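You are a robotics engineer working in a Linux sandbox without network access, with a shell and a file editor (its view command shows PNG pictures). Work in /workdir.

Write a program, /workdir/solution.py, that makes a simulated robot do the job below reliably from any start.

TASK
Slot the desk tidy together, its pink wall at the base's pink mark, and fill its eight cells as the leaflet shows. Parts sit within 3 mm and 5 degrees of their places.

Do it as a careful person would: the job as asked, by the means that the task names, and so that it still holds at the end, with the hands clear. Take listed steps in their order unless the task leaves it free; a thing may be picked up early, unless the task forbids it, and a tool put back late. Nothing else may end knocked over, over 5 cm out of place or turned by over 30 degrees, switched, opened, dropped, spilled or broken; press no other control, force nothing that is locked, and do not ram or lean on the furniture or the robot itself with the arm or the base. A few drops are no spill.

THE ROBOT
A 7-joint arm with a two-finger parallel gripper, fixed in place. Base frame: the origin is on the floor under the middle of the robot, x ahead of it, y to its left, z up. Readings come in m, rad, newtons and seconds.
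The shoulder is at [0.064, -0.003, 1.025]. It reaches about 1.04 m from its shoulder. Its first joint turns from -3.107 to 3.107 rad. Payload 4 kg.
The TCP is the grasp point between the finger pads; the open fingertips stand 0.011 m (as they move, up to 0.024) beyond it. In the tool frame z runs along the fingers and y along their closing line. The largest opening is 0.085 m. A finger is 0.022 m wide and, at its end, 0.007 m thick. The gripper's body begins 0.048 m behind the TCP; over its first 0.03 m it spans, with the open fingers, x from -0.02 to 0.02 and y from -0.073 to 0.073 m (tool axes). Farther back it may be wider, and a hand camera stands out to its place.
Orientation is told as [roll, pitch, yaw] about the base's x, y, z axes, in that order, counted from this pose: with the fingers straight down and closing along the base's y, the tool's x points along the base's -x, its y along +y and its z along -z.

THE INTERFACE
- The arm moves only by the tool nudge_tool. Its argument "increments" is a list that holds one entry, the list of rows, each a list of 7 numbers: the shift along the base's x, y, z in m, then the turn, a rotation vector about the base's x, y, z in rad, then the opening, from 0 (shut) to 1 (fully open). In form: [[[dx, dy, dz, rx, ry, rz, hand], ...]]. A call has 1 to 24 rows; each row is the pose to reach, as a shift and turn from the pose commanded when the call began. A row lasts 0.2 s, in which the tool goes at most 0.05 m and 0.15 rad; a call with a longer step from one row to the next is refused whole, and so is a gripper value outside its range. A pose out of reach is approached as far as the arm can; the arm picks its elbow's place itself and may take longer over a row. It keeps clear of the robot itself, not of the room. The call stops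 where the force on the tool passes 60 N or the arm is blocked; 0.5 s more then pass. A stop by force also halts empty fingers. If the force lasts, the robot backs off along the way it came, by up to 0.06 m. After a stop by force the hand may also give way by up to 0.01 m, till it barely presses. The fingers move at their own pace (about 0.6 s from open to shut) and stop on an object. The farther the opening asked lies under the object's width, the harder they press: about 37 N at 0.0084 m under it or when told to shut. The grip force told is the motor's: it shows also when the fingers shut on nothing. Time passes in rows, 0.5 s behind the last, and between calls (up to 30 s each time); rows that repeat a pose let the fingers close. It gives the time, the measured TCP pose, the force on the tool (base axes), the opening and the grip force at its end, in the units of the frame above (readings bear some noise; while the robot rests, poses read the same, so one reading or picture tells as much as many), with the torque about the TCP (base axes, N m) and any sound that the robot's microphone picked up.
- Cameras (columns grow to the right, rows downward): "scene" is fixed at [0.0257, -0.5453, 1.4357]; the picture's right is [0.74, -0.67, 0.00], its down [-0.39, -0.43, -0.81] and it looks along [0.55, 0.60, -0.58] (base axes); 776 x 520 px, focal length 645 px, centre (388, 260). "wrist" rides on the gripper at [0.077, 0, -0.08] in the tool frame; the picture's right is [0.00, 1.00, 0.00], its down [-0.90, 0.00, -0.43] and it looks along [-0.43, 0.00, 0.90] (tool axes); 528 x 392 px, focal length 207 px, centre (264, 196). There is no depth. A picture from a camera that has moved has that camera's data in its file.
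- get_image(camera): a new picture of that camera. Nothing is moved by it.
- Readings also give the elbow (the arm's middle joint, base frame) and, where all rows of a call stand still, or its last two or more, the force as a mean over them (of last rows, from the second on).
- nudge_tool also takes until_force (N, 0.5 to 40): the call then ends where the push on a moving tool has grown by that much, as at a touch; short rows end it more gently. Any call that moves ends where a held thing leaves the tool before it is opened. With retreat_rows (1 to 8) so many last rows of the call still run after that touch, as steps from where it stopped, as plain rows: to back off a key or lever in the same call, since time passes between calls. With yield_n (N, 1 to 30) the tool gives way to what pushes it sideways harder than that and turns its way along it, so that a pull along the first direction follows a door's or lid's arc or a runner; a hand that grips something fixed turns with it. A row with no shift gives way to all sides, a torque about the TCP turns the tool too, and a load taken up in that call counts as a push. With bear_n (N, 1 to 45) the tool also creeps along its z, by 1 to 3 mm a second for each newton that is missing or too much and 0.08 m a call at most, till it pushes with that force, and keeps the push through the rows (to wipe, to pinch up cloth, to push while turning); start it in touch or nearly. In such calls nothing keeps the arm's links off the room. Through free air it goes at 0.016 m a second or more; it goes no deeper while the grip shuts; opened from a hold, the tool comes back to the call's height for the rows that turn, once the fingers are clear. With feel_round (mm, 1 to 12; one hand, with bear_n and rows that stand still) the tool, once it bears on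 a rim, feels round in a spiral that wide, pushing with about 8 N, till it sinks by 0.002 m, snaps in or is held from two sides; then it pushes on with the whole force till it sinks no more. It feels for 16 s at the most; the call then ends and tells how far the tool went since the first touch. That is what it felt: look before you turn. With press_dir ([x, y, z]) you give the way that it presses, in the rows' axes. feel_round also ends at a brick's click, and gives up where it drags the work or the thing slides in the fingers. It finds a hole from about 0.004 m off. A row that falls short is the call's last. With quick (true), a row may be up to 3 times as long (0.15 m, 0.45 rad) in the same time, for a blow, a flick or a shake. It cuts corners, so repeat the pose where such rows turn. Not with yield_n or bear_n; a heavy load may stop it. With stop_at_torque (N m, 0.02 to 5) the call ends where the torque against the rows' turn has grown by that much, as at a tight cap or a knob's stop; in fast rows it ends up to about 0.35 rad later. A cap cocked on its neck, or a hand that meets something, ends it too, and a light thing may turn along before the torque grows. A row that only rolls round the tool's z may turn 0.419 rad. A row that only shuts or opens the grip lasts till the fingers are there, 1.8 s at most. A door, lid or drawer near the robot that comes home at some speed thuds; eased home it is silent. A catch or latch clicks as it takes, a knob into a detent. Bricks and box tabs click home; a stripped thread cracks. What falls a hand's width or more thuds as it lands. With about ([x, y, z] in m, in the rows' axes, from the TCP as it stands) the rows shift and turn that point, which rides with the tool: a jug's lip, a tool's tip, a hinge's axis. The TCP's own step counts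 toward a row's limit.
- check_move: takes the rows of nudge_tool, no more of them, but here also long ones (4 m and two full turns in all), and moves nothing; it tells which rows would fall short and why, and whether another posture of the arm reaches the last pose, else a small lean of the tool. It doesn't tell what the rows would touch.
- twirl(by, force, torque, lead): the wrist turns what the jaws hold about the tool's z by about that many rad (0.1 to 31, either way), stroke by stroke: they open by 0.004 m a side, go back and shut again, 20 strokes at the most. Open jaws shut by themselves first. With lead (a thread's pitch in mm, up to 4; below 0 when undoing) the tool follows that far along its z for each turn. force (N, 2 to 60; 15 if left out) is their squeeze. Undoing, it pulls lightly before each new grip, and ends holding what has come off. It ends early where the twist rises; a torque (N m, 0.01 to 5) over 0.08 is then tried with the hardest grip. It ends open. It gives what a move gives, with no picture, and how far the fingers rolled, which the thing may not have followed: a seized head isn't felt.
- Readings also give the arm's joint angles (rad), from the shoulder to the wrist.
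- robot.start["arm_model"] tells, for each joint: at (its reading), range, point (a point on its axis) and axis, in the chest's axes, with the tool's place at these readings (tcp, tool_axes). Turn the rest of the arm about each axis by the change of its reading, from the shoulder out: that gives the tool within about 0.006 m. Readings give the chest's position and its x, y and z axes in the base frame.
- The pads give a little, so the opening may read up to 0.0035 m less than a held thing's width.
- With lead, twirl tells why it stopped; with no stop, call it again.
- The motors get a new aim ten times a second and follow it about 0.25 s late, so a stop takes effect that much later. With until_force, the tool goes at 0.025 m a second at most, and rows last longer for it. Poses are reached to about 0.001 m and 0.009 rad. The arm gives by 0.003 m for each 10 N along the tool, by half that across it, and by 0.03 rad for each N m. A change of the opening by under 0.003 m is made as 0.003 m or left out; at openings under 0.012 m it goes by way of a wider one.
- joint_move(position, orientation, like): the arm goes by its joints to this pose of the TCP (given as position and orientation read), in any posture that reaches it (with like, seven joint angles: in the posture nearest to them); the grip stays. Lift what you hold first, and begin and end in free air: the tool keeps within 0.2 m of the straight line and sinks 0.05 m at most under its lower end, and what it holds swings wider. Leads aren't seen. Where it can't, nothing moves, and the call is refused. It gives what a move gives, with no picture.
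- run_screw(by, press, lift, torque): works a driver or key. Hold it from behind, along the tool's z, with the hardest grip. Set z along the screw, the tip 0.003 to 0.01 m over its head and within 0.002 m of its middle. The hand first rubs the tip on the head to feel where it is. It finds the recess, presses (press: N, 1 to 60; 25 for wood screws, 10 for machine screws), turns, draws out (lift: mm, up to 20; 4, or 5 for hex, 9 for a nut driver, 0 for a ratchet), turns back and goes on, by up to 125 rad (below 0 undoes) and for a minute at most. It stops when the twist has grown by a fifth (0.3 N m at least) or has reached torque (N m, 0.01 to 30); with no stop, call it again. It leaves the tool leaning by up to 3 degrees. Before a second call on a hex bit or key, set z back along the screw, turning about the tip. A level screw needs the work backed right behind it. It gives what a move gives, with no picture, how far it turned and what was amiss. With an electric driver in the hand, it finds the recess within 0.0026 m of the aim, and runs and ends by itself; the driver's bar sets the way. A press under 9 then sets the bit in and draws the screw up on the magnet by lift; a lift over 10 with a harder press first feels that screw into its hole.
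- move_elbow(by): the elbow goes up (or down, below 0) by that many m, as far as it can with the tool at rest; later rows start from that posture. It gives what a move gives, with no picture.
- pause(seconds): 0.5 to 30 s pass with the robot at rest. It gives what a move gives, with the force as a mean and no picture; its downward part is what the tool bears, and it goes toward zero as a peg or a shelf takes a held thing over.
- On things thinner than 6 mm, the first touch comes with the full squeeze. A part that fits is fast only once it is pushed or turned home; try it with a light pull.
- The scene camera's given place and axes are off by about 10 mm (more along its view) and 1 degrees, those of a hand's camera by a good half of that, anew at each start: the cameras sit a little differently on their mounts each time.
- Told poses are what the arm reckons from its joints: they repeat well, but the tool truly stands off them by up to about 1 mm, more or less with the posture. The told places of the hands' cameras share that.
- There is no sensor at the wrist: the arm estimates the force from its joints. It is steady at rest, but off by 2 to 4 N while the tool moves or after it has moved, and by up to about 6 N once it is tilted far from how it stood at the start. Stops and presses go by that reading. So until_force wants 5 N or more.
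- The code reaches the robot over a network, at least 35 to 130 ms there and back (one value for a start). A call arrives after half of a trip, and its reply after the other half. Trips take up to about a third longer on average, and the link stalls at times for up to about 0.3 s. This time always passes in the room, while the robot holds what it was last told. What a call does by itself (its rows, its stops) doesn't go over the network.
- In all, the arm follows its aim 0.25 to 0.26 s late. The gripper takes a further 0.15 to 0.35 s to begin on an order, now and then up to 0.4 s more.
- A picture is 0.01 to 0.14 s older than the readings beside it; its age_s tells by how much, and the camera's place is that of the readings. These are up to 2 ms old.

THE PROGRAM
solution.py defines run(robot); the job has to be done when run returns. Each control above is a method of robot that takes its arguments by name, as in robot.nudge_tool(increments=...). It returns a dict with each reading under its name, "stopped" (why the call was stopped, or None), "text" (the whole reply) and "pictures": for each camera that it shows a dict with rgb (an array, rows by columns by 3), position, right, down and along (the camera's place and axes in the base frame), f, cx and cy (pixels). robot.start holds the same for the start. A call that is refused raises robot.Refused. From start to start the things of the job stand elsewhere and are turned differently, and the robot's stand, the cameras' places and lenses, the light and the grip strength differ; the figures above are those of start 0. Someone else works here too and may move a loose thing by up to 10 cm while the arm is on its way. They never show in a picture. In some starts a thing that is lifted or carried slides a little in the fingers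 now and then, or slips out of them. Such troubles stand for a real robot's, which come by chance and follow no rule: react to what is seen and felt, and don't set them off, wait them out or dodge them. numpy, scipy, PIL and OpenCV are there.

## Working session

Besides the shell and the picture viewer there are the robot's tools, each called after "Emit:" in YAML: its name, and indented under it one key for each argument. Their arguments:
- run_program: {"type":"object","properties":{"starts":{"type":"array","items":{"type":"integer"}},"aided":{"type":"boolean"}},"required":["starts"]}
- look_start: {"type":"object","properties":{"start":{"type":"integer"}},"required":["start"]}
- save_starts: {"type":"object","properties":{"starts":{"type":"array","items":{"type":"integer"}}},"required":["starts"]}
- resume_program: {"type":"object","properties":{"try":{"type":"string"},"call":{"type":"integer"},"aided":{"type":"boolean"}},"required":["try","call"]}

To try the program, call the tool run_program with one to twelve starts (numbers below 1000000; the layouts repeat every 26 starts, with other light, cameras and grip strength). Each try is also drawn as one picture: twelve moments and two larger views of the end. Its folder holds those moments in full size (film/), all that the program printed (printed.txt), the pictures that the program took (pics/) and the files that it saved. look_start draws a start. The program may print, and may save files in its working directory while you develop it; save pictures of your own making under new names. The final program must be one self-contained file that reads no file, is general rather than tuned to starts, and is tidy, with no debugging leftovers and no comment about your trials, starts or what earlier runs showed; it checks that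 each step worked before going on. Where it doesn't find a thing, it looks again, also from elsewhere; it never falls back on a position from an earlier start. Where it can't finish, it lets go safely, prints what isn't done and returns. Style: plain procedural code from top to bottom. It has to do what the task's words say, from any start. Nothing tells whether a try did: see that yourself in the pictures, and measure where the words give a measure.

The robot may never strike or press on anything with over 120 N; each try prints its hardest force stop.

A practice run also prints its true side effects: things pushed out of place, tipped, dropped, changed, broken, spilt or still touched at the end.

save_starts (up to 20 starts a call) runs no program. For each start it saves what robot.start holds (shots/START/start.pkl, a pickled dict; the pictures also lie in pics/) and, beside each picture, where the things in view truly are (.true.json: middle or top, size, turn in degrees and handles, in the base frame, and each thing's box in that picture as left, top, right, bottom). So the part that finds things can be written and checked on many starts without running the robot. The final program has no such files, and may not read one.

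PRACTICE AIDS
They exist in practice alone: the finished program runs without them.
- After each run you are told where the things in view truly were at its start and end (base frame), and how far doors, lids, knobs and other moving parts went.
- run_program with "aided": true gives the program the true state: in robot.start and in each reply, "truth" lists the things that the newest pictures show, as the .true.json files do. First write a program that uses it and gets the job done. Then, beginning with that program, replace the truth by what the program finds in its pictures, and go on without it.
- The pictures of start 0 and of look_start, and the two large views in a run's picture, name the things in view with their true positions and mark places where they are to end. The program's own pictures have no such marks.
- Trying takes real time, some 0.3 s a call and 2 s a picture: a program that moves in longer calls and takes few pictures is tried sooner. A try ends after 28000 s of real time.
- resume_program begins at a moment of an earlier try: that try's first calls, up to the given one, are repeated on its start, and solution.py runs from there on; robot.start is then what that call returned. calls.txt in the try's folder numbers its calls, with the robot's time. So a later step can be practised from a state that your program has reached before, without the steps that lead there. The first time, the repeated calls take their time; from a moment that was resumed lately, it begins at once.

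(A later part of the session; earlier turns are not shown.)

```bash
cd /workdir && cat src/f_steps.py; cat tail.py x_drop.py
```

```text
# ---------------------------------------------------------------- handling

MOST_MOVES = 30


def confirm(w, views, one):
    """Checks in a new view that the thing and its neighbours are still in their places."""
    views.append(look(w))
    expected = one.pose
    if refit_loose(w, views, one) < 0.2 or not is_near(expected, one.pose, 0.012, 0.3):
        forget(one)
    moved = notice_moved(w, views[-1:]) if one.pose is not None else [one]
    if moved:
        raise Setback(f'the {moved[0].name} is not where it was')


def close_on(w, grip):
    """Shuts the fingers. A wall that they tip up needs a lift to lie flat between them."""
    if set_opening(w, 0, grip):
        return True
    low = w.aim
    if w.reply['grip_width'] > grip.width:
        drive(w, [drawn_in(shift(0, 0, 0.045) @ low)], touch=20, step=0.005)
        if set_opening(w, 0, grip):
            return True
        drive(w, [low], touch=7)
    set_opening(w, grip.opening)
    return False


def approach(w, one, way):
    """Brings the hand just over the thing, looking on the way. Gives the poses from there down to the grip."""
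    one.pose, grip, views = way.start, way.grip, []
    closing = (one.pose @ grip.reach)[:3, 1]
    slant = ((0, 0, 1) - closing[2] * closing) / (1 - closing[2] ** 2)
    rise = apply(one.pose, one.corners)[:, 2].max() + 0.012 - lowest(one.pose @ grip.reach, load_of(w))

    def above(height):
        return drawn_in(pose(slant * height) @ one.pose @ grip.reach)

    move(w, upright_path(w, w.aim)[1:])
    w.opening = grip.opening
    hover(w, shift(0, 0, 0.04) @ above(rise))
    confirm(w, views, one)
    move(w, [above(rise)])
    confirm(w, views, one)
    return above(rise), above(rise - 0.004), above(0)


def pick(w, one, way):
    """Takes the thing."""
    over, *down = approach(w, one, way)
    if not (drive(w, down, touch=9) and close_on(w, way.grip)):
        one.misses += 1
        drive(w, [over])
        forget(one)
        raise Setback(f'the fingers did not get hold of the {one.name}')
    w.held, w.way, w.grip = one, way, way.grip.tool


def push(w, one, way):
    """Pushes a fallen wall along with the shut fingers. Where it ends has to be seen."""
    _, *down = approach(w, one, way)
    goal = way.goal @ inverse(way.start) @ one.pose
    if drive(w, down, touch=9):
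        drive(w, [goal @ way.grip.tool], touch=9)
        one.pose = measured(w) @ inverse(way.grip.tool)
        drive(w, [one.pose @ way.grip.reach])
    forget(one)


def release(w, opening):
    one, w.held = w.held, None
    one.pose = measured(w) @ inverse(w.grip)
    set_opening(w, opening)


def height_over(w, place):
    """How far the held thing is above a pose."""
    return (measured(w) @ inverse(w.grip))[2, 3] - place[2, 3]


def check_held(w):
    """Looks how the held thing sits in the fingers, and gives the view."""
    view = look(w)
    if refit_held(w, view) < 0.15:
        raise Setback(f'the {w.held.name} has shifted in the fingers')
    return view


def line_up(w, *goals):
    """Brings the held part over the tidy and to some poses in the base's frame, with a look before each."""
    hover(w, w.base.pose @ goals[0] @ w.grip)
    for goal in goals:
        if refit_tidy(w, [check_held(w)]) < TIDY_SEEN:
            raise Setback('the tidy is not where it was')
        move(w, [drawn_in(w.base.pose @ goal @ w.grip)], touch=9)


def slot_long_wall(w, seat, wiggle):
    """Leans the wall so that one edge of its tabs finds the slots, draws it home and rights it."""
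    slots, from_edge = pose(seat[:3, 3]), pose((3 * MM, 0, 9 * MM), seat[:3, :3])

    def leaning(x, y, z, lean):
        return slots @ shift(x * MM, y * MM, z * MM) @ turn('y', -lean) @ from_edge

    def follow(*stations):
        drive(w, [w.base.pose @ leaning(*s) @ w.grip for s in stations], touch=18, step=0.003)
        return height_over(w, w.base.pose @ seat)

    line_up(w, leaning(0, 0, 35, 16), leaning(0, 0, 8, 16), leaning(0, 0, 4, 16))
    follow((0, 0, -2.3, 16), (-2, 1.2 * wiggle, -2.8, 16), (-4, -1.2 * wiggle, -3.2, 16), (-5.5, 0, -3.6, 16))
    return follow((-4.5, 0, -4.5, 11), (-4, 0, -6, 6)) < 0.007 and follow((-3.5, 0, -8, 2), (-3, 0, -10.5, 0)) < 0.005


def slot_cross_wall(w, seat, wiggle):
    """Lowers the wall in a zigzag until its notches have found the long walls, and on as far as the fingers can."""
    def follow(*stations, **manner):
        drive(w, [w.base.pose @ shift(x * MM, 0, z * MM) @ seat @ w.grip for x, z in stations], **manner)
        return height_over(w, w.base.pose @ seat) / MM

    line_up(w, *(shift(0, 0, z * MM) @ seat for z in (60, 46, 43)))
    top, sway, short = follow((0, 31), touch=7, step=0.003), 2.5 * wiggle, short_of_seat(w.held, w.grip) / MM
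    zigzag = [(x, top - down) for down, x in enumerate((sway, -sway, sway / 2, 0, 0), 1)]
    if follow(*zigzag, step=0.0015) > top - 3:
        return False
    return follow((0, short or -2), touch=10, step=0.004) < short + 4


def fill_cell(w, seat, wiggle):
    """Lowers the item into its cell until it stands."""
    line_up(w, *(shift(0, 0, z * MM) @ seat for z in (70, 66)))
    drive(w, [w.base.pose @ shift(0, 0, -0.003) @ seat @ w.grip], touch=7, step=0.005)
    return height_over(w, w.base.pose @ seat) < 0.008


def review(w, one):
    """Takes the hand away from the part in the tidy and looks how it sits."""
    move(w, upright_path(w, w.aim)[1:])
    set_opening(w, FULL_OPENING)
    crosswise = min(lookouts(w, one.pose[:, 3], ROUND_LOOKS), key=lambda tool: abs(tool[:3, 0] @ w.aim[:3, 0]))
    views = [look(w)] + look_from(w, [crosswise])
    refit_tidy(w, views)
    inspect(w, views, one, 0.75 if one.seatings < 3 else 1)


def put_in(w, one, seat):
    """Brings the held part into its seat and lets go of it there."""
    insert = {'long': slot_long_wall, 'cross': slot_cross_wall}.get(one.kind, fill_cell)
    if not any(insert(w, seat, wiggle) for wiggle in (1, 1.8, -1.4)):
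        raise Setback(f'the {one.name} does not go in')
    release(w, slight_opening(one))
    one.seatings += 1
    review(w, one)


def is_stuck(w, one):
    """Whether it is a cross wall that has found its notches but not gone home."""
    seat = w.base.pose @ one.seat
    rise = one.pose[2, 3] - seat[2, 3]
    return one.kind == 'cross' and rise < 0.03 and is_near(shift(0, 0, rise) @ seat, one.pose, 0.006, 0.15)


def press_home(w, one):
    """Presses a cross wall down with one fingertip on either side of the middle long wall."""
    one.presses += 1
    edge, opening = w.base.pose @ one.seat @ one.top_edge, 0.04
    tool = min((edge @ tool_pose((0, 0, -0.002), spin) @ shift(0, 0, -fingertip(opening)) for spin in (90, -90)),
               key=strain)
    move(w, upright_path(w, w.aim)[1:])
    w.opening = opening
    travel(w, shift(0, 0, 0.04) @ tool)
    drive(w, [tool], touch=10 + 5 * one.presses, step=0.005)
    review(w, one)


def lower(w, goal):
    """Lowers the held thing from above a pose until it touches. Gives how far it stays above that pose."""
    hover(w, goal @ w.grip)
    drive(w, upright_path(w, shift(0, 0, -0.008) @ goal @ w.grip)[::-1], touch=7, step=0.005)
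    return height_over(w, goal)


def set_down(w, one, goal):
    """Sets the held thing down in this pose. A wall that isn't stood upright will come to rest by itself."""
    flops = one.is_wall and tilt(goal[:3, 2]) > 30
    hover(w, goal @ w.grip)
    if not flops:
        check_held(w)
    if lower(w, goal) > 0.012:
        raise Setback(f'something is in the way of the {one.name}')
    release(w, w.way.grip.opening)
    one.pose = goal
    if flops:
        forget(one)


def put_aside(w):
    """Sets the held thing down on a free spot of the mat, however it hangs in the fingers."""
    one, rest = w.held, pose(rotation=w.way.goal[:3, :3])
    one.pose = measured(w) @ inverse(w.grip)
    _, goal = best_station(w, one, mat_places(w, one, rest), w.grip, w.way.grip.opening, obstacles_of(w, one), 0.012)
    if goal is None:
        raise Setback(f'there is no room for the {one.name} on the mat')
    lower(w, goal)
    release(w, w.way.grip.opening)
    forget(one)


# ---------------------------------------------------------------- the job

def misfit(w, one):
    """How far the thing is from its seat, as a share of the 3 mm or 5 degrees allowed, and that seat."""
    seat = max((seat for _, seat in seats_of(w, one)), key=lambda seat: np.trace(seat[:3, :3].T @ one.pose[:3, :3]))
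    miss = untwist(inverse(seat @ pose(one.middle)) @ one.pose @ pose(one.middle))
    angle = np.degrees(np.linalg.norm(miss[3:5] if one.kind == 'tube' else miss[3:]))
    return max(np.linalg.norm(miss[:3] * (1, 1, 0.6)) / 0.003, angle / 5), seat


def inspect(w, views, one, allowed):
    """Measures a part that should be in its seat, and counts it as placed if it is."""
    starts = [one.pose, misfit(w, one)[1]]
    if best_fit(w, views, one, known(w, one), starts, slack_of(3, 3, 3, 3, 3, 3), (8, 5, 3, 2)) < 0.15:
        forget(one)
        raise Setback(f'the {one.name} is not seen in its place')
    share, seat = misfit(w, one)
    one.placed = share < allowed
    if one.placed and one.is_wall:
        one.pose = seat
        for slot in w.base.pieces:
            if slot.colour == 'hole' and abs(slot.corners[:, 0].mean() - one.seat[0, 3]) < 0.01:
                slot.colour = 'wood'


def inspect_all(w, parts):
    """Looks at the tidy from all sides and measures these parts."""
    move(w, upright_path(w, w.aim)[1:])
    set_opening(w, FULL_OPENING)
    views = look_from(w, lookouts(w, w.base.pose[:, 3], ROUND_LOOKS))
    refit_tidy(w, views)
    for one in parts:
        inspect(w, views, one, 1)


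def advance(w, one):
    """Makes one move that brings the part nearer to its seat."""
    one.moves += 1
    lost = [other for other in w.things if other.pose is None and (other is one or other.last_seen is not None)]
    if lost:
        survey(w, lost[0])
        if one.pose is not None and misfit(w, one)[0] < 0.75:
            inspect_all(w, [one])
        return
    if is_stuck(w, one) and one.presses < 3:
        press_home(w, one)
        return
    twin = stand_in(w, one)
    one.pose, twin.pose = twin.pose, one.pose
    moved, way = plan_next(w, one)
    if not way:
        if misfit(w, one)[0] < 1.5:
            inspect_all(w, [one])
        if not one.placed:
            forget(one)
            raise Setback(f'there is no room to take the {one.name}')
    elif way.action == 'push':
        push(w, one, way)
    elif way.action == 'seat':
        seat = inverse(w.base.pose) @ way.goal
        pick(w, one, way)
        put_in(w, one, seat)
    else:
        pick(w, moved, way)
        set_down(w, moved, way.goal)


def recover(w):
    """Gets the hand up and away, looks what has been pushed, and sets down what is held."""
    if drive(w, upright_path(w, w.aim, 0.08)[1:]) or lowest(measured(w), load_of(w)) > ceiling(w) + 0.05:
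        swing_home(w)
    if w.base.placed:
        refind_tidy(w, [look(w)])
    if w.held:
        put_aside(w)


def attempt(w, step, *arguments):
    """Takes a step; after a setback it says what went wrong, and recovers."""
    for _ in range(4):
        try:
            step(w, *arguments)
            return
        except (Setback, w.robot.Refused) as setback:
            print(f'Setback: {setback}.')
            step, arguments = recover, ()


def work(w):
    """Puts the parts in, in their order, until a last look shows them all in place or one of them can't be done."""
    while not w.held:
        if not next_part(w):
            attempt(w, inspect_all, w.things[1:])
        one = next_part(w)
        if not one or one is w.base or one.moves >= MOST_MOVES:
            return
        attempt(w, advance, one)


def run(robot):
    base = make_base()
    w = SimpleNamespace(robot=robot, reply=robot.start, opening=FULL_OPENING, held=None, way=None, grip=None,
                        offset=np.zeros(3), offsets=[], table=TABLE, mat=MAT, scenery=[], ignored=[], reserved=[],
                        base=base, things=[base] + make_parts(), random=np.random.default_rng(0))
    w.aim = measured(w)
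    for _ in range(3):
        if not base.placed:
            attempt(w, get_bearings)
    work(w)
    attempt(w, recover)
    undone = [one.name for one in w.things[1:] if not one.placed]
    print('Not in place: ' + ', '.join(undone) + '.' if undone else 'The desk tidy is put together and filled.')


# ======== development wrapper
import pickle as _pk, time as _tm, traceback as _tb, sys as _sys
np.set_printoptions(suppress=True, precision=1, linewidth=200)
_L = []; _W = [None]; _S = dict(n=0, truth={}, rec=[], depth=0)
def _log(*a):
    _L.append(f"{_S['n']:4d} " + ' ' * _S['depth'] + ' '.join(str(x) for x in a))
class _Rec:
    def __init__(s, robot): s._r = robot; s.start = robot.start; s.Refused = robot.Refused; _S['rec'].append(('start', {}, s._strip(robot.start)))
    def _strip(s, r): return {k: ({c: {a: b for a, b in p.items() if a != 'rgb'} for c, p in v.items()} if k == 'pictures' else v) for k, v in r.items()}
    def __getattr__(s, name):
        def call(**kw):
            try: r = getattr(s._r, name)(**kw)
            except Exception as e:
                _log('REFUSED', name, e); _S['rec'].append((name, kw, str(e))); raise
            _S['n'] += 1; _S['rec'].append((name, kw, s._strip(r)))
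            t = r.get('truth')
            if t: _S['truth'] = t['things'] if isinstance(t, dict) else t
            if r.get('stopped'): _log('STOP', r['stopped'][:150])
            for l in r.get('text', '').split('\n'):
                if l.split(':')[0] not in r and not l.startswith('joints allow') and name == 'nudge_tool' and not r.get('stopped'): _log('TEXT', l[:170])
            return r
        return call
def _true(one):
    if one is None or one.pose is None or not _S['truth']: return ''
    c = apply(one.pose, one.middle)
    T = [t for t in _S['truth'] if (('cross' in t['name']) if one.kind == 'cross' else one.colour in t['name'].split()[:2] and ('wall' in t['name']) == (one.kind == 'long'))]
    if not T: return 'notruth'
    t = min(T, key=lambda t: np.linalg.norm(c - t['centre']))
    return f"err{(c - t['centre']) * 1000} tilt {tilt(one.pose[:3, 2]):.1f}/{t['tilt']} yaw {heading(one.pose[:, 0]):.1f}/{t['yaw']}"
def _six(m): v = untwist(m); return np.r_[v[:3] * 1000, np.degrees(v[3:])]
def _wrap(name, pre=None, post=None):
    if name not in globals(): return
    f = globals()[name]
    def g(*a, **k):
        keep = pre(*a, **k) if pre else None
        _S['depth'] += 1
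        try: r = f(*a, **k)
        except Setback as e:
            if getattr(e, 'said', 0) == 0: _log('SETBACK', e); e.said = 1
            raise
        finally: _S['depth'] -= 1
        if post: post(r, keep, *a, **k)
        return r
    globals()[name] = g
def _save(w):
    r, w.robot = w.robot, None
    try: _pk.dump(w, open(f"w{_S['n']}.pkl", 'wb'))
    finally: w.robot = r
def _adv(w, one): _W[0] = w; _save(w); _log('== ADVANCE', one.name, 't', w.reply['clock'], 'cpu', round(_tm.process_time()))
def _drv(r, k, w, way, touch=None, **kw):
    e = _six(inverse(way[-1]) @ measured(w)); d = (measured(w)[:3, 3] - way[-1][:3, 3]) * 1000
    if touch or not r or np.abs(e[:3]).max() > 1.5 or np.abs(e[3:]).max() > 0.8:
        _log('drive', r, 'touch', touch, 'miss', d, e[3:], 'F', np.array(w.reply['contact_force']), 'w', w.reply['grip_width'], *(['J', np.array(w.reply['joint angles'])] if not r and not touch else []))
def _pick(w, one, way):
    g = way.grip.tool
    _log('pick', one.name, 'at', way.start[:3, 3] * 1000, 'grip', g[:3, 3] * 1000, 'lean', round(tilt(-g[:3, 2])), 'spin', round(np.degrees(to_numbers(way.start @ way.grip.reach)[5])), 'open', way.grip.opening, 'seat' if way.action == 'seat' else (way.action, (way.goal[:3, 3] * 1000).round().tolist(), round(tilt(way.goal[:3, 2]))), 'handtilt', round(tilt(-(way.start @ way.grip.reach)[:3, 2])))
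def _loc(r, k, w, *a, **kw):
    for o in k: _log('located', o.name, None if o.pose is None else apply(o.pose, o.middle) * 1000, _true(o))
def _mis(r, k, w, one):
    _log('misfit', one.name, round(r[0], 2), _six(inverse(r[1] @ pose(one.middle)) @ one.pose @ pose(one.middle)), _true(one))
_wrap('advance', _adv)
_wrap('drive', None, _drv)
_wrap('approach', _pick)
_wrap('press_home', lambda w, o: _log('PRESS', o.name))
_wrap('recover', lambda w: _log('RECOVER'))
_wrap('put_aside', lambda w: _log('ASIDE'))
_wrap('refind_tidy', lambda w, *a: w.base.pose, lambda r, k, w, *a: _log('refind', _six(inverse(k) @ w.base.pose)[[0, 1, 2, 5]]))
_wrap('survey', lambda w, one: _log('SURVEY', one.name))
_wrap('inspect_all', lambda w, p: (_save(w), _log('== INSPECT', len(p), 't', w.reply['clock'], 'cpu', round(_tm.process_time()))))
_wrap('locate', lambda w, *a, **k: [o for o in w.things if o.pose is None], _loc)
for _n in ('search', 'hunt'): _wrap(_n, None, lambda r, k, w, v, one, *a, _n=_n: _log(_n, one.name, sorted([round(float(x[0]), 2) for x in r])[::-1][:8]))
for _n in ('slot_long_wall', 'slot_cross_wall', 'fill_cell'): _wrap(_n, None, lambda r, k, w, seat, *a, _n=_n: _log('insert' if r else 'NOT IN', round(height_over(w, w.base.pose @ seat) * 1000, 1)))
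_wrap('calibrate', None, lambda r, k, w, v, *a: len(v) > 6 and _log('calibrate', len(v), round(r, 2), w.base.pose[:3, 3] * 1000, round(heading(w.base.pose[:, 0]), 2)))
_wrap('set_opening', None, lambda r, k, w, o, *a: (o == 0 or not r) and _log('grip', r, w.reply['grip_width'], w.reply['grasp_force']))
_wrap('refit_loose', lambda w, v, one: one.pose, lambda r, k, w, v, one: _log('loose', one.name, round(r, 2), _six(inverse(k) @ one.pose), _true(one)))
_wrap('refit_held', lambda w, *a: w.grip, lambda r, k, w, *a: _log('held', round(r, 2), _six(k @ inverse(w.grip)), _true(w.held)))
_wrap('refit_tidy', lambda w, *a: w.base.pose, lambda r, k, w, *a: _log('tidy', round(r, 2), _six(inverse(k) @ w.base.pose)[[0, 1, 2, 5]]))
_wrap('misfit', None, _mis)
_wrap('best_fit', None, lambda r, k, w, v, one, o, st, sl, *a: _sys._getframe(2).f_code.co_name == 'inspect' and _log('inspect', one.name, round(r, 2)))
_wrap('coverage', None, lambda r, k, w, v, one, *a: _sys._getframe(2).f_code.co_name in ('<listcomp>', 'notice_moved') and r[1] > 300 and r[0] < 0.5 and _log('LOWCOVER', one.name, round(r[0], 2), round(r[1])))
exec(_EXTRA)
_run = run
def run(robot):
    try:
        if _RESUME:
            w = _pk.loads(__import__('base64').b64decode(_RESUME[1])); _S['n'] = _RESUME[0]; [vars(w).setdefault(k, []) for k in ('ignored', 'reserved')]; [vars(o).setdefault(k, 0) for o in w.things for k in ('presses', 'misses')]; w.random = np.random.default_rng(0); [vars(o).setdefault('edges', q.edges) for o, q in zip(w.things[1:9], make_parts())]; [vars(r).update(vars(thing('rack','rack','wood',[block('wood',(-31,41),(-11.5,11.5),(0,16))])) | dict(pose=r.pose)) for r in w.scenery[5:]]; w.scenery[1] = make_scenery(w, w.scenery[0].pose, *(2000 * w.scenery[0].corners.max(0)[:2]))[1]; w.robot = _Rec(robot);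 work(w); attempt(w, recover)
        else: _run(_Rec(robot))
    except BaseException:
        _log(_tb.format_exc()); print("CRASH", _L[-1][-200:] if "SystemExit" not in _L[-1] else "")
    finally:
        open('log.txt', 'w').write('\n'.join(_L) + '\n'); _pk.dump(_S['rec'], open('rec.pkl', 'wb'))
# practice only: lets go of each part once on its way, to exercise the recovery
KINDS=('long','cross'); LAST=9
_pick0=pick; _dropped=set(); _rng=[None]
def pick(w,one,way):
    _pick0(w,one,way)
    if _rng[0] is None: _rng[0]=np.random.default_rng(int(w.reply['clock']*1000))
    R=_rng[0]
    if one.kind in KINDS and R.random()<(0.5 if one.name not in _dropped else 0.08):
        _dropped.add(one.name)
        goal=way.goal@w.grip; up=upright_path(w,w.aim); down=upright_path(w,goal)[::-1]
        path=[p for a,b in zip(up,up[1:]) for p in between(a,b,0.02)]+[raised(w,p,load_of(w)) for p in between(up[-1],down[0],0.02)]
        n=sum(len(between(a,b,0.02)) for a,b in zip(up,up[1:])); k=R.integers(max(2,n//2),n+1) if R.random()<0.55 else R.integers(n,len(path)); drive(w,path[:k+1]); _log('LETGO',one.name,k,len(path)); drive(w,[drawn_in(shift(0,0,0.01)@w.aim@turn('x',R.choice([-1,1])*R.uniform(4,14))@turn('y',R.uniform(-8,8)))])
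        set_opening(w,way.grip.width+0.012); set_opening(w,0); check_grip(w)
def work(w):
    while not w.held:
        one=next_part(w)
        if not one or one is w.base or one.moves>=MOST_MOVES or (LAST<17 and one is w.things[LAST]): return
        attempt(w,advance,one)
```

```bash
cd /workdir && ls runs/040_start419 | head -20; grep -n "cross wall 5" runs/040_start419/log.txt | head -5; awk '/ADVANCE cross wall 5/{f=1} f' runs/040_start419/log.txt | grep -v "drive True" | head -150 | cut -c1-200
```

```text
calls.txt
film
film.png
log.txt
pics
printed.txt
rec.pkl
solution.py
w119.pkl
w133.pkl
w143.pkl
w162.pkl
w172.pkl
w186.pkl
w196.pkl
w219.pkl
w234.pkl
w244.pkl
w25.pkl
w267.pkl
21:  25 located cross wall 5 [ 609.3 -174.7  780.4] 
238: 249   LOWCOVER cross wall 5 0.48 2036
418: 464 == ADVANCE cross wall 5 t 841.0 cpu 95
419: 464  misfit cross wall 5 79.67 [  76.4 -225.8  -28.6   89.9    6.9    6.6] 
420: 464  SETBACK there is no room to take the cross wall 5
 464 == ADVANCE cross wall 5 t 841.0 cpu 95
 464  misfit cross wall 5 79.67 [  76.4 -225.8  -28.6   89.9    6.9    6.6] 
 464  SETBACK there is no room to take the cross wall 5
 464 RECOVER
 467   tidy 0.72 [-0.3  0.3 -0.  -0.1]
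 467   tidy 0.72 [ 0.8 -0.9 -0.  -0.1]
 467   tidy 0.35 [-0.  0.  0.  0.]
 467   tidy 0.13 [0. 0. 0. 0.]
 467   tidy 0.02 [0. 0. 0. 0.]
 467  refind [-0.3  0.3 -0.  -0.1]
 467 == ADVANCE cross wall 5 t 848.2 cpu 96
 467  SURVEY cross wall 5
 477   tidy 0.8 [ 0.3 -0.1  0.   0.1]
 477    search cross wall 5 [0.81, 0.18, 0.18, 0.18, 0.12, 0.12, 0.03, 0.03]
 477   located cross wall 5 [615.3 -50.1 766. ] 
 477  misfit cross wall 5 79.75 [  76.2 -226.1  -28.9   89.8    6.6    6.6] 
 477 == ADVANCE cross wall 5 t 864.2 cpu 98
 477  pick cross wall 5 at [609.2 -17.2 765.9] grip [ 0.  17.8 26. ] lean 90 spin 3 open 0.071 ('carry', [605.0, 485.0, 784.0], 106) handtilt 0
 480   loose cross wall 5 0.82 [-0.3 -0.1  0.1  0.   0.1  0.1] 
 482   loose cross wall 5 0.76 [-0.  -0.5  0.1  0.   0.   0.1] 
 484  grip True 0.054 36.3
 485  LETGO cross wall 5 19 33
 488  grip True 0.0 26.9
 488  SETBACK the cross wall 5 slipped out of the fingers
 488 RECOVER
 491   tidy 0.65 [-0.3 -0.2 -0.  -0.1]
 491   tidy 0.65 [ 0.9  0.8 -0.  -0.1]
 491   tidy 0.29 [-0.  0.  0. -0.]
 491   tidy 0.11 [0. 0. 0. 0.]
 491   tidy 0.01 [0. 0. 0. 0.]
 491  refind [-0.3 -0.2 -0.  -0.1]
 491 == ADVANCE cross wall 5 t 890.8 cpu 101
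 491  SURVEY cross wall 5
 501   tidy 0.72 [ 0.2 -0.1  0.   0. ]
 501    search cross wall 5 [0.02, 0.01, 0.0, 0.0, 0.0, 0.0, 0.0, 0.0]
 501    hunt cross wall 5 [0.83, 0.83, 0.83, 0.83]
 501   located cross wall 5 [604.2 205.3 800.8] 
 501  misfit cross wall 5 26.78 [ 74.5  29.9   5.8  89.3  35.5 -61.4] 
 501 == ADVANCE cross wall 5 t 907.6 cpu 105
 501  pick cross wall 5 at [613.4 237.5 800.7] grip [-66.    0.   42.9] lean 44 spin -66 open 0.031 ('carry', [570.0, 610.0, 746.0], 0) handtilt 35
 505   loose cross wall 5 0.71 [ 0.1 -0.1  0.3  0.1  0.1 -0.4] 
 507   loose cross wall 5 0.7 [ 0.4 -0.3 -0.3  0.  -0.3  0.2] 
 509  grip True 0.008 35.7
 511  held 0.41 [ 1.2  0.  -0.  -0.  -0.   0. ] 
 515 == ADVANCE cross wall 5 t 944.2 cpu 106
 515  pick cross wall 5 at [570.  610.  746.4] grip [-13.6   0.   56. ] lean 44 spin 0 open 0.026 ('carry', [570.0, 610.0, 746.0], 0) handtilt 44
 518   loose cross wall 5 0.85 [-1.1 -0.1  0.1 -0.   0.  -0.3] 
 520   loose cross wall 5 0.88 [ 0.1 -0.  -0.  -0.  -0.   0.1] 
 522  grip True 0.006 35.1
 524  held 0.74 [-0.5  0.  -0.  -0.  -0.  -0. ] 
 527   STOP stopped in row 22: the force on the tool changed by as much as was asked; the commanded pose now lies on the row's line, as far along as the tool got
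 527  drive False touch 7 miss [ 0.4 -0.4  7.7] [ 0.2  0.1 -0.2] F [ 0.2 -1.6  0.6] w 0.006
 528 == ADVANCE cross wall 5 t 969.7 cpu 107
 528  pick cross wall 5 at [570.  610.  746.4] grip [-13.6   0.   56. ] lean 44 spin 0 open 0.026 ('carry', [570.0, 610.0, 746.0], 0) handtilt 44
 531   loose cross wall 5 0.85 [ 0.1 -0.3 -0.   0.  -0.   0. ] 
 533   loose cross wall 5 0.88 [ 0.2  0.2 -0.1 -0.   0.   0.1] 
 535  grip True 0.006 35.5
 536  LETGO cross wall 5 11 15
 539  grip True 0.0 29.2
 539  SETBACK the cross wall 5 slipped out of the fingers
 539 RECOVER
 542   tidy 0.69 [-0.4  0.1 -0.  -0.1]
 542   tidy 0.69 [ 0.7  0.8 -0.  -0.1]
 542   tidy 0.33 [ 0.  0.  0. -0.]
 542   tidy 0.12 [-0.  0.  0.  0.]
 542   tidy 0.02 [ 0.  0.  0. -0.]
 542  refind [-0.4  0.1 -0.  -0.1]
 542 == ADVANCE cross wall 5 t 990.4 cpu 109
 542  SURVEY cross wall 5
 552   tidy 0.8 [ 0.  -0.4 -0.  -0.1]
 552    search cross wall 5 [0.72, 0.41, 0.27, 0.21, 0.2, 0.2, 0.2, 0.19]
 552   located cross wall 5 [562.6 599.6 779.9] 
 552  misfit cross wall 5 142.83 [ 46.1 425.9 -15.1   0.1   0.   -5.7] 
 552 == ADVANCE cross wall 5 t 1007.1 cpu 111
 552  pick cross wall 5 at [562.6 599.7 746.4] grip [-13.6   0.   56. ] lean 44 spin -4 open 0.026 ('carry', [570.0, 610.0, 746.0], 0) handtilt 44
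 555   loose cross wall 5 0.85 [-0.   0.   0.  -0.1 -0.  -0.1] 
 557   loose cross wall 5 0.88 [-0.1  0.2  0.1 -0.  -0.   0. ] 
 559  grip True 0.006 34.8
 561  held 0.67 [-0.5  0.  -0.   0.   0.   0. ] 
 564   STOP stopped in row 22: the force on the tool changed by as much as was asked; the commanded pose now lies on the row's line, as far along as the tool got
 564  drive False touch 7 miss [0.5 0.2 8.1] [-0.1  0.  -0. ] F [-0.6 -0.8  1.9] w 0.006
 565 == ADVANCE cross wall 5 t 1036.9 cpu 112
 565  pick cross wall 5 at [570.  610.  746.4] grip [-13.6   0.   56. ] lean 44 spin 0 open 0.026 ('carry', [570.0, 610.0, 746.0], 0) handtilt 44
 568   loose cross wall 5 0.85 [ 0.4  0.5 -0.  -0.  -0.   0. ] 
 570   loose cross wall 5 0.88 [ 0.2 -0.1 -0.1  0.  -0.  -0.1] 
 572  grip True 0.006 34.8
 574  held 0.81 [ 0.3 -0.  -0.   0.   0.   0. ] 
 577   STOP stopped in row 22: the force on the tool changed by as much as was asked; the commanded pose now lies on the row's line, as far along as the tool got
 577  drive False touch 7 miss [-0.3 -0.3  8. ] [ 0.1  0.  -0. ] F [-1.9 -1.9  1.8] w 0.006
 578 == ADVANCE cross wall 5 t 1061.2 cpu 113
 578  pick cross wall 5 at [570.  610.  746.4] grip [-13.6   0.   56. ] lean 44 spin 0 open 0.026 ('carry', [570.0, 610.0, 746.0], 0) handtilt 44
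 581   loose cross wall 5 0.85 [-0.4 -0.2 -0.   0.  -0.   0.1] 
 583   loose cross wall 5 0.88 [ 0.2 -0.1 -0.  -0.  -0.  -0.1] 
 585  grip True 0.006 35.4
 587  held 0.78 [-0.5  0.  -0.   0.   0.   0. ] 
 590   STOP stopped in row 22: the force on the tool changed by as much as was asked; the commanded pose now lies on the row's line, as far along as the tool got
 590  drive False touch 7 miss [0.6 0.1 8.5] [-0.1  0.1  0.1] F [-0.4 -1.4  0.6] w 0.006
 591 == ADVANCE cross wall 5 t 1085.8 cpu 114
 591  pick cross wall 5 at [570.  610.  746.4] grip [-13.6   0.   56. ] lean 44 spin 0 open 0.026 ('carry', [570.0, 610.0, 746.0], 0) handtilt 44
 594   loose cross wall 5 0.85 [ 0.6  0.3  0.   0.  -0.  -0.2] 
 596   loose cross wall 5 0.88 [ 0.3  0.  -0.1 -0.  -0.   0.1] 
 598  grip True 0.006 34.8
 600  held 0.74 [-0.5  0.  -0.   0.   0.  -0. ] 
 603   STOP stopped in row 22: the force on the tool changed by as much as was asked; the commanded pose now lies on the row's line, as far along as the tool got
 603  drive False touch 7 miss [0.5 0.2 8. ] [-0.1  0.1  0.1] F [-0.9 -1.7  2. ] w 0.006
 604 == ADVANCE cross wall 5 t 1110.3 cpu 114
 604  pick cross wall 5 at [570.  610.  746.4] grip [-13.6   0.   56. ] lean 44 spin 0 open 0.026 ('carry', [570.0, 610.0, 746.0], 0) handtilt 44
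 607   loose cross wall 5 0.85 [ 0.5  0.2  0.   0.  -0.  -0.2] 
 609   loose cross wall 5 0.88 [ 0.  0. -0. -0. -0.  0.] 
 611  grip True 0.006 34.6
 613  held 0.76 [ 0.2  0.  -0.   0.   0.  -0. ] 
 616   STOP stopped in row 22: the force on the tool changed by as much as was asked; the commanded pose now lies on the row's line, as far along as the tool got
 616  drive False touch 7 miss [0.4 0.5 8. ] [-0.2  0.2  0.1] F [-0.2 -1.4  2.2] w 0.006
 617 == ADVANCE cross wall 5 t 1134.7 cpu 115
 617  pick cross wall 5 at [570.  610.  746.4] grip [-13.6   0.   56. ] lean 44 spin 0 open 0.026 ('carry', [570.0, 610.0, 746.0], 0) handtilt 44
 620   loose cross wall 5 0.85 [ 0.   0.6 -0.   0.  -0.  -0.2] 
 622   loose cross wall 5 0.88 [-0.  -0.3 -0.1  0.  -0.   0.1] 
 624  grip True 0.006 34.6
 626  held 0.75 [-0.5  0.   0.  -0.   0.  -0. ] 
 629   STOP stopped in row 22: the force on the tool changed by as much as was asked; the commanded pose now lies on the row's line, as far along as the tool got
 629  drive False touch 7 miss [0.2 0.1 8.2] [ 0.   0.  -0.1] F [ 0.1 -1.1  1.2] w 0.006
 630 == ADVANCE cross wall 5 t 1159.2 cpu 116
 630  pick cross wall 5 at [570.  610.  746.4] grip [-13.6   0.   56. ] lean 44 spin 0 open 0.026 ('carry', [570.0, 610.0, 746.0], 0) handtilt 44
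 633   loose cross wall 5 0.85 [ 0.2  0.2 -0.   0.  -0.   0.2] 
 635   loose cross wall 5 0.88 [-0.   0.1  0.   0.  -0.  -0.1] 
 637  grip True 0.006 34.9
 639  held 0.81 [ 0.2 -0.  -0.   0.   0.   0. ] 
 642   STOP stopped in row 22: the force on the tool changed by as much as was asked; the commanded pose now lies on the row's line, as far along as the tool got
 642  drive False touch 7 miss [ 0.  -0.1  7.9] [-0.1  0.1 -0.1] F [-0.6 -0.7  2.5] w 0.006
 643 == ADVANCE cross wall 5 t 1183.6 cpu 117
 643  pick cross wall 5 at [570.  610.  746.4] grip [-13.6   0.   56. ] lean 44 spin 0 open 0.026 ('carry', [570.0, 610.0, 746.0], 0) handtilt 44
 646   loose cross wall 5 0.85 [-0.  0. -0.  0. -0. -0.] 
 648   loose cross wall 5 0.88 [ 0.3  0.2  0.1 -0.  -0.   0. ] 
 650  grip True 0.006 35.5
 652  held 0.81 [ 0.2  0.   0.  -0.   0.  -0. ] 
 655   STOP stopped in row 22: the force on the tool changed by as much as was asked; the commanded pose now lies on the row's line, as far along as the tool got
 655  drive False touch 7 miss [ 0.2 -0.2  7.5] [-0.1  0.2  0.1] F [ 0.  -1.1  2.3] w 0.006
 656 == ADVANCE cross wall 5 t 1207.8 cpu 117
 656  pick cross wall 5 at [570.  610.  746.4] grip [-13.6   0.   56. ] lean 44 spin 0 open 0.026 ('carry', [570.0, 610.0, 746.0], 0) handtilt 44
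 659   loose cross wall 5 0.85 [-0.8  0.4  0.   0.  -0.  -0.2] 
 661   loose cross wall 5 0.88 [ 0.3 -0.1 -0.   0.  -0.   0.1] 
 663  grip True 0.006 35.5
 664   STOP stopped in row 5: the held thing left the tool; the commanded pose is now the measured one
 664   SETBACK the cross wall 5 slipped out of the fingers
 664 RECOVER
 667   tidy 0.71 [ 0.2  0.3 -0.   0.1]
 667   tidy 0.71 [ 1.   0.7 -0.   0.1]
 667   tidy 0.34 [0. 0. 0. 0.]
 667   tidy 0.12 [ 0. -0.  0.  0.]
 667   tidy 0.02 [0. 0. 0. 0.]
```

```bash
cd /workdir && cat u3.py m5.py dev.py r9.py m4.py t8.py
```

```text
from dev import *
ims=[]
for s in sys.argv[1:]:
    s,n=s.split(':'); r=Run(glob.glob(f'runs/*{s}')[-1]); n=int(n)
    w=r.w([k for k in r.states() if k>=n][0]); o=next_part(w); L=[k for k in r.looks() if k<=n][-4:]
    for k in (L[0],L[1],L[3]):
        v=r.view(k); p=o.pose if o.pose is not None else o.last_seen
        im=wire(w,v,[o] if o.pose is not None else [],sc=2); ims.append(cut(im,project(w,v,apply(p,o.middle)),2,120,85))
save(ims,3)
from dev import *
r=Run(glob.glob(f'runs/*{sys.argv[1]}')[-1]); ims=[]
for k in map(int,sys.argv[2:]):
    k=[x for x in r.looks() if x>=k][0]; im=r.pic(k)['rgb'].copy(); cv2.putText(im,str(k),(5,20),0,0.7,(255,255,0),2); ims.append(im)
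save(ims,3)
import pickle,glob,time,sys,os
import numpy as np,cv2
np.set_printoptions(suppress=True,precision=2,linewidth=190)
SRC=''.join(open(f).read() for f in sorted(glob.glob('/workdir/src/*.py')))
open('/workdir/sol.py','w').write(SRC)
from sol import *
def truths(t): return t['things'] if isinstance(t,dict) else t
def load(d):
    L=pickle.load(open(d+'/log.pkl','rb'))
    V=[make_view(p,r['grip_width']) for c,p,r,t in L if c=='wrist']
    off=np.mean([v.told[:3,3]-l[2]['position'] for v,l in zip(V,[l for l in L if l[0]=='wrist'])],0)
    w=SimpleNamespace(offset=off,mount=MOUNT.copy(),balance=np.ones(3))
    T={}
    for l in L:
        for t in truths(l[3]): T[t['name']+(str(round(t['centre'][1],2)) if 'cross' in t['name'] else '')]=t
    return w,V,T
def draw(w,view,group,others=[],sc=2,span=2):
    im=np.clip(shade(w,view,'rgb'),0,255).astype(np.uint8); im=cv2.resize(im,None,fx=sc,fy=sc,interpolation=cv2.INTER_CUBIC)
    fr=cv2.resize(shade(w,view,'free'),None,fx=sc,fy=sc); im[(fr>0.2)&(fr<0.8)]=(255,255,0)
    for g in group:
        P,px,n,c=outline(w,view,[g],[o for o in group+others if o is not g])
        if not len(P): continue
        o,s=find_edges(w,view,px,n,c,span)
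        for q,oo,ss in zip(px,o,s):
            cv2.circle(im,tuple(np.round((q+.5)*sc-.5).astype(int).tolist()),1 if sc>2 else 0,(0,255,255) if ss>0.35 and abs(oo)<1 else (255,0,0),-1)
    return im
def save(ims,cols=2,name='v/m.png'):
    h=max(i.shape[0] for i in ims); wd=max(i.shape[1] for i in ims); W=np.zeros((h*((len(ims)+cols-1)//cols),wd*cols,3),np.uint8)
    for k,i in enumerate(ims): W[k//cols*h:k//cols*h+i.shape[0],k%cols*wd:k%cols*wd+i.shape[1]]=i
    cv2.imwrite('/workdir/'+name,W[...,::-1])
kit=make_items
def true_scene(T,P):
    S=[]; b=make_base(); b.pose=P; S.append(b)
    for c,h in (('pink',40),('yellow',52),('teal',64)):
        t=T[f'long {c} wall']; o=make_long_wall(c,h); o.pose=shift(*t['centre'][:2],0.755)@turn('z',90); S.append(o)
    for k,(n,t) in enumerate([(n,t) for n,t in T.items() if 'cross' in n]):
        o=make_cross_wall(k); o.pose=shift(*t['centre'][:2],0.746); S.append(o)
    for o in kit():
        t=[t for n,t in T.items() if n.split()[0]==o.colour and 'wall' not in n][0]; o.true=t
        if t['foot_top_z'][1]-t['foot_top_z'][0]<0.05:
            o.lying=True; o.pose=shift(*t['centre'])@turn('z',(t['yaw']+180 if o.kind=='box' else 180+(t['yaw']%180-90)))@turn('y',90)@shift(0,0,-o.top/2)
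        else: o.lying=False; o.pose=shift(*t['centre'])@turn('z',t['yaw'])@shift(0,0,-o.top/2)
        S.append(o)
    return S

def crop(w,v,o,oth,sc=5,half=45):
    c=project(w,v,apply(o.pose,o.middle)).astype(int); im=draw(w,v,[o],oth,sc=sc); im=np.pad(im,((half*sc,)*2,(half*sc,)*2,(0,0)))
    c=np.clip(c,0,[527,391]); return im[c[1]*sc:(c[1]+2*half)*sc,c[0]*sc:(c[0]+2*half)*sc]

def rec_of(d):
    d=glob.glob(f'/workdir/runs/{d:03d}_*')[0] if isinstance(d,int) else d
    R=pickle.load(open(d+'/rec.pkl','rb')); return d,[r for r in R if not isinstance(r[2],str)]
class Run:
    """Views and states of a recorded try."""
    def __init__(s,d,first=0):
        s.d,s.R=rec_of(d); s.first=first
    def pic(s,n,cam='wrist'):
        p=dict(s.R[n-s.first][2]['pictures'][cam]); F=sorted(glob.glob(f'{s.d}/pics/*_{cam}.png'),key=lambda f:int(os.path.basename(f).split('_')[0])); K=[k for k in s.looks() if cam in s.R[k-s.first][2]['pictures']]
        p['rgb']=cv2.imread(F[len(F)-len(K)+K.index(n)])[...,::-1].copy(); return p
    def view(s,n): return make_view(s.pic(n),s.R[n-s.first-1][2].get('grip_width',0.085))
    def looks(s): return [n+s.first for n,r in enumerate(s.R) if r[0]=='get_image']
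    def states(s): return sorted(int(os.path.basename(f)[1:-4]) for f in glob.glob(s.d+'/w*.pkl'))
    def w(s,n): return pickle.load(open(f'{s.d}/w{n}.pkl','rb'))
class Halt(Exception): pass
class Replay:
    Refused=KeyError
    def __init__(s,run,n=0): s.run=run; s.n=n; s.start=run.R[n-run.first][2]
    def __getattr__(s,name):
        def call(**kw):
            s.n+=1
            if s.n-s.run.first>=len(s.run.R): raise Halt('end of record')
            nm,_,r=s.run.R[s.n-s.run.first]
            if nm!=name: raise Halt(f'diverged at {s.n}: {name} for {nm}')
            r=dict(r)
            if name=='get_image': r['pictures']={kw['camera']:s.run.pic(s.n,kw['camera'])}
            return r
        return call
def byname(w,n): return [o for o in w.things if o.name.startswith(n)][0]
def wire(w,v,things,sc=3,im=None,col=(0,255,0)):
    im=cv2.resize(np.clip(v.rgb*w.balance*1.2,0,255).astype(np.uint8),None,fx=sc,fy=sc,interpolation=cv2.INTER_CUBIC) if im is None else im
    for o in things:
        for p in o.pieces:
            for q in project(w,v,apply(o.pose,p.corners)): cv2.circle(im,tuple(np.round((q+.5)*sc-.5).astype(int).tolist()),2,col,-1)
    return im
def cut(im,c,sc,hw,hh=None):
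    hh=hh or hw; im=np.pad(im,((hh*sc,)*2,(hw*sc,)*2,(0,0))); c=np.clip(np.array(c).astype(int),0,[527,391]); return im[c[1]*sc:(c[1]+2*hh)*sc,c[0]*sc:(c[0]+2*hw)*sc]
import sol
def replay(r,n,hook=None,fn=None):
    """Re-runs a recorded try from a saved state; hook(name,call,w,args,result) after each refit."""
    w=r.w(n); w.robot=Replay(r,n); old={}
    def wrap(name):
        f=old[name]=getattr(sol,name)
        def g(w,*a,**k):
            res=f(w,*a,**k)
            if hook: hook(name,w.robot.n,w,a,res)
            return res
        setattr(sol,name,g)
    for name in ('refit_held','refit_tidy','refit_loose','misfit'): wrap(name)
    try: (fn or sol.work)(w)
    except Halt as e: pass
    finally:
        for k,f in old.items(): setattr(sol,k,f)
    return w
"""Monte Carlo: can a fallen wall be stood up?"""
from t8 import *
import re

def fine(o): P=points_on(o.pieces,0.002)*(1,0,1); return np.vstack([P+(0,0.0025,0),P-(0,0.0025,0)])
def hits(w,o):
    P=apply(o.pose,fine(o))
    for q in known(w,o)+w.scenery[2:]:
        h=apply(inverse(q.pose),P)@q.planes[:,:3].T+q.planes[:,3]
        if (np.maximum.reduceat(h,q.firsts,axis=1)<-0.0003).any(): return True
    return P[:,2].min()<0.7455
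def case(R,mode):
    k=R.choice([x for x in range(26) if x!=17]); w,P=world(k); j=R.integers(8); o=P[j]
    for q in P[:j]: q.pose=w.base.pose@q.seat; q.placed=True
    home=o.pose; a=o.pose[:3,3]; b=(w.base.pose@o.seat)[:3,3]; yaw=heading(o.seat[:,0]); o.moves=1
    for _ in range(300):
        if mode=='mat':
            c=a+(b-a)*R.random()**2+R.normal(0,0.035,3); o.pose=shift(c[0],c[1],0.749)@turn('z',yaw+R.normal(0,20))@turn('x',R.choice([90,-90]))@pose(-o.middle)
            if beyond_mat(w,c)>-0.01: continue
        elif mode=='rack':
            c=a+R.normal(0,0.03,3)*np.abs(home[:3,:3]@[0.3,1,0]); o.pose=shift(c[0],c[1],0.771 if o.kind=='long' else 0.765)@turn('z',yaw+R.normal(0,5))@turn('x',R.choice([90,-90]))@pose(-o.middle)
            near=[abs(apply(inverse(r.pose),c)[1]) for r in w.scenery[2:] if abs(apply(inverse(r.pose),c)[0])<0.045]
            if not near or not (min(near)<0.01 or sorted(near+[1])[1]<0.04): continue
        else:
            s=R.choice([1,-1]); up=R.choice([0,180]); o.pose=shift(*a[:2],0)@turn('z',yaw)@shift(R.normal(0,0.008),s*R.uniform(0.012,0.04),0)@turn('x',R.choice([1,-1])*R.uniform(25,45))@turn('x',up)@(turn('y',14) if up and o.kind=='cross' else np.eye(4))
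            Q=apply(o.pose,o.corners); low=Q[Q[:,2].argmin()]; foot=apply(o.pose,apply(o.top_edge,np.zeros(3)) if up else np.zeros(3))
            o.pose=shift(*(o.pose[:2,3]-foot[:2]),0.746-low[2])@o.pose
        if not hits(w,o): return k,w,o
for it in range(int(sys.argv[2])) if __name__=="__main__" else []:
    mode=sys.argv[3:][it%len(sys.argv[3:])]; c=case(np.random.default_rng([int(sys.argv[1]),it]),mode)
    if not c: continue
    k,w,o=c; c=apply(o.pose,o.middle); tl=round(tilt(o.pose[:3,2]))
    t0=time.time(); line=chain(w,o,False); print(it,mode,k,w.base.pose[:2,3],o.name,tl,((c-w.base.pose[:3,3])[:2]).round(2),f'{time.time()-t0:.0f}s',' '.join(re.sub(r'\[.*','',x) if x[:4]!='FAIL' else 'FAIL' for x in line)[:200],flush=True)
from r9 import *
seed,it=int(sys.argv[1]),int(sys.argv[2]); k,w,o=case(np.random.default_rng([seed,it]),sys.argv[3])
B=inverse(w.base.pose)
print(o.name,(B@o.pose).round(3),sep='\n')
im=np.full((420,1000,3),255,np.uint8)
def px(P): return np.round(np.column_stack([500-P[:,1]*1000,210-P[:,0]*1000])).astype(np.int32)
for q in [w.scenery[0]]+w.scenery[2:]+known(w):
    for p in q.pieces: cv2.polylines(im,[cv2.convexHull(px(apply(B@q.pose,p.corners)))],True,(255,0,0) if q is o else (0,0,0))
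save([im],1)
o.moves=3
for edge in o.pose@o.edges:
    ahead=-unit(edge[:3,2]*(1,1,0)); pl=list(pushed_places(w,o,ahead))
    then=edge_grips(o,o.top_edge,places_along(o),[0])+span_grips(o)[::6]
    on=onward(w,o,pl[1:],then)
    G=push_grips(o,edge[:3,3],ahead)
    print(ahead,len(pl),len(on),[round(1000*clearance(w,apply(shift(0,0,0.003)@o.pose@g.reach,hand_points(0)),obstacles_of(w,o))) for g in G])
print(chain(w,o,False))
from dev import *
from t6 import layout
def world(k):
    T=layout(k); pk=T['long pink wall']['centre']; bx,by=pk[0]-0.025,pk[1]-0.285
    w=SimpleNamespace(table=0.74,mat=0.746,held=None,ignored=[],reserved=[],random=np.random.default_rng(0)); w.base=make_base(); w.base.pose=shift(bx,by,0.761); w.base.placed=True
    P=make_parts(); w.things=[w.base]+P
    for o in P:
        if o.kind=='long': o.pose=shift(*T[f'long {o.colour} wall']['centre'][:2],0.755)@turn('z',90)
        elif o.kind=='cross': o.pose=shift(bx+0.075,by-0.135-0.05*int(o.name[-1]),0.746)
        else:
            t=[t for n,t in T.items() if n.split()[0]==o.colour and 'wall' not in n][0]
            if t['tilt']>45:
                want=180 if t['centre'][0]<0.5 else -90
                a=want+(t['yaw']-want+45)%90-45
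                o.pose=shift(*t['centre'])@turn('z',a)@turn('y',90)@shift(0,0,-o.top/2)
            else: o.pose=shift(*t['centre'])@turn('y',-t['tilt'])@turn('z',t['yaw'])@shift(0,0,-o.top/2)
    w.scenery=make_scenery(w,shift(bx,by,0.746),318,836)
    return w,P
def desc(w,o,way):
    s,G,e,seat=way.start,way.grip,way.goal,way.action=='seat'; g=G.tool; ob=known(w,o)+w.scenery
    a=clearance(w,apply(s@G.reach,hand_points(G.opening)),ob); b=clearance(w,apply(e@g,hand_points(slight_opening(o) if seat else G.opening)),ob)
    n=to_numbers(s@G.reach); m=to_numbers(e@g)
    return f"{o.name[:6] if o.kind!='cross' else 'X'}{'' if seat else '>'+('P' if way.action=='push' else 's' if tilt(e[:3,2])<30 else 't' if tilt(e[:3,2])>120 else 'l')+'>'}[{g[0,3]*1000:.0f},{(o.top-g[2,3])*1000:.0f},L{tilt(-g[:3,2]):.0f} o{G.opening*1000:.0f} s{np.degrees(n[5]):.0f}/{np.degrees(m[5]):.0f} c{a*1000:.0f}/{b*1000:.1f}]"
def chain(w,o,show,its=12):
    line=[]
    for it in range(its):
        o.moves+=1; m,way=plan_next(w,o)
        if not way:
            if o.moves==1: continue
            line.append('FAIL '+o.name); break
        seat=way.action=='seat'
        if not seat or show or line: line.append(desc(w,m,way)+('' if seat else str((way.goal[:2,3]-w.base.pose[:2,3]).round(2).tolist())))
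        m.pose=way.goal
        if m.is_wall and way.action=='carry' and not standing(m):
            if 1:
                c=apply(m.pose,m.middle); z=(0.771 if c[1]>w.base.pose[1,3] else 0.765) if tilt(m.pose[:3,2])<120 else 0.749
                m.pose=shift(c[0],c[1],z)@turn('z',heading(m.pose[:,0]))@turn('x',90*np.sign(m.pose[2,1]))@pose(-m.middle)
        if seat: o.placed=True; break
    else: line.append('LOOP')
    return line
if __name__=='__main__':
  for k in map(int,sys.argv[1:]):
    w,P=world(k); t0=time.time(); line=[]
    n=[len(lookouts(w,w.base.pose[:,3],L)) for L in (CLOSE_LOOKS,ROUND_LOOKS,WIDE_LOOKS)]
    for o in P:
        line+=chain(w,o,k==0)
        o.pose=w.base.pose@o.seat
    print(k,round(time.time()-t0),n,' '.join(line),flush=True)
```

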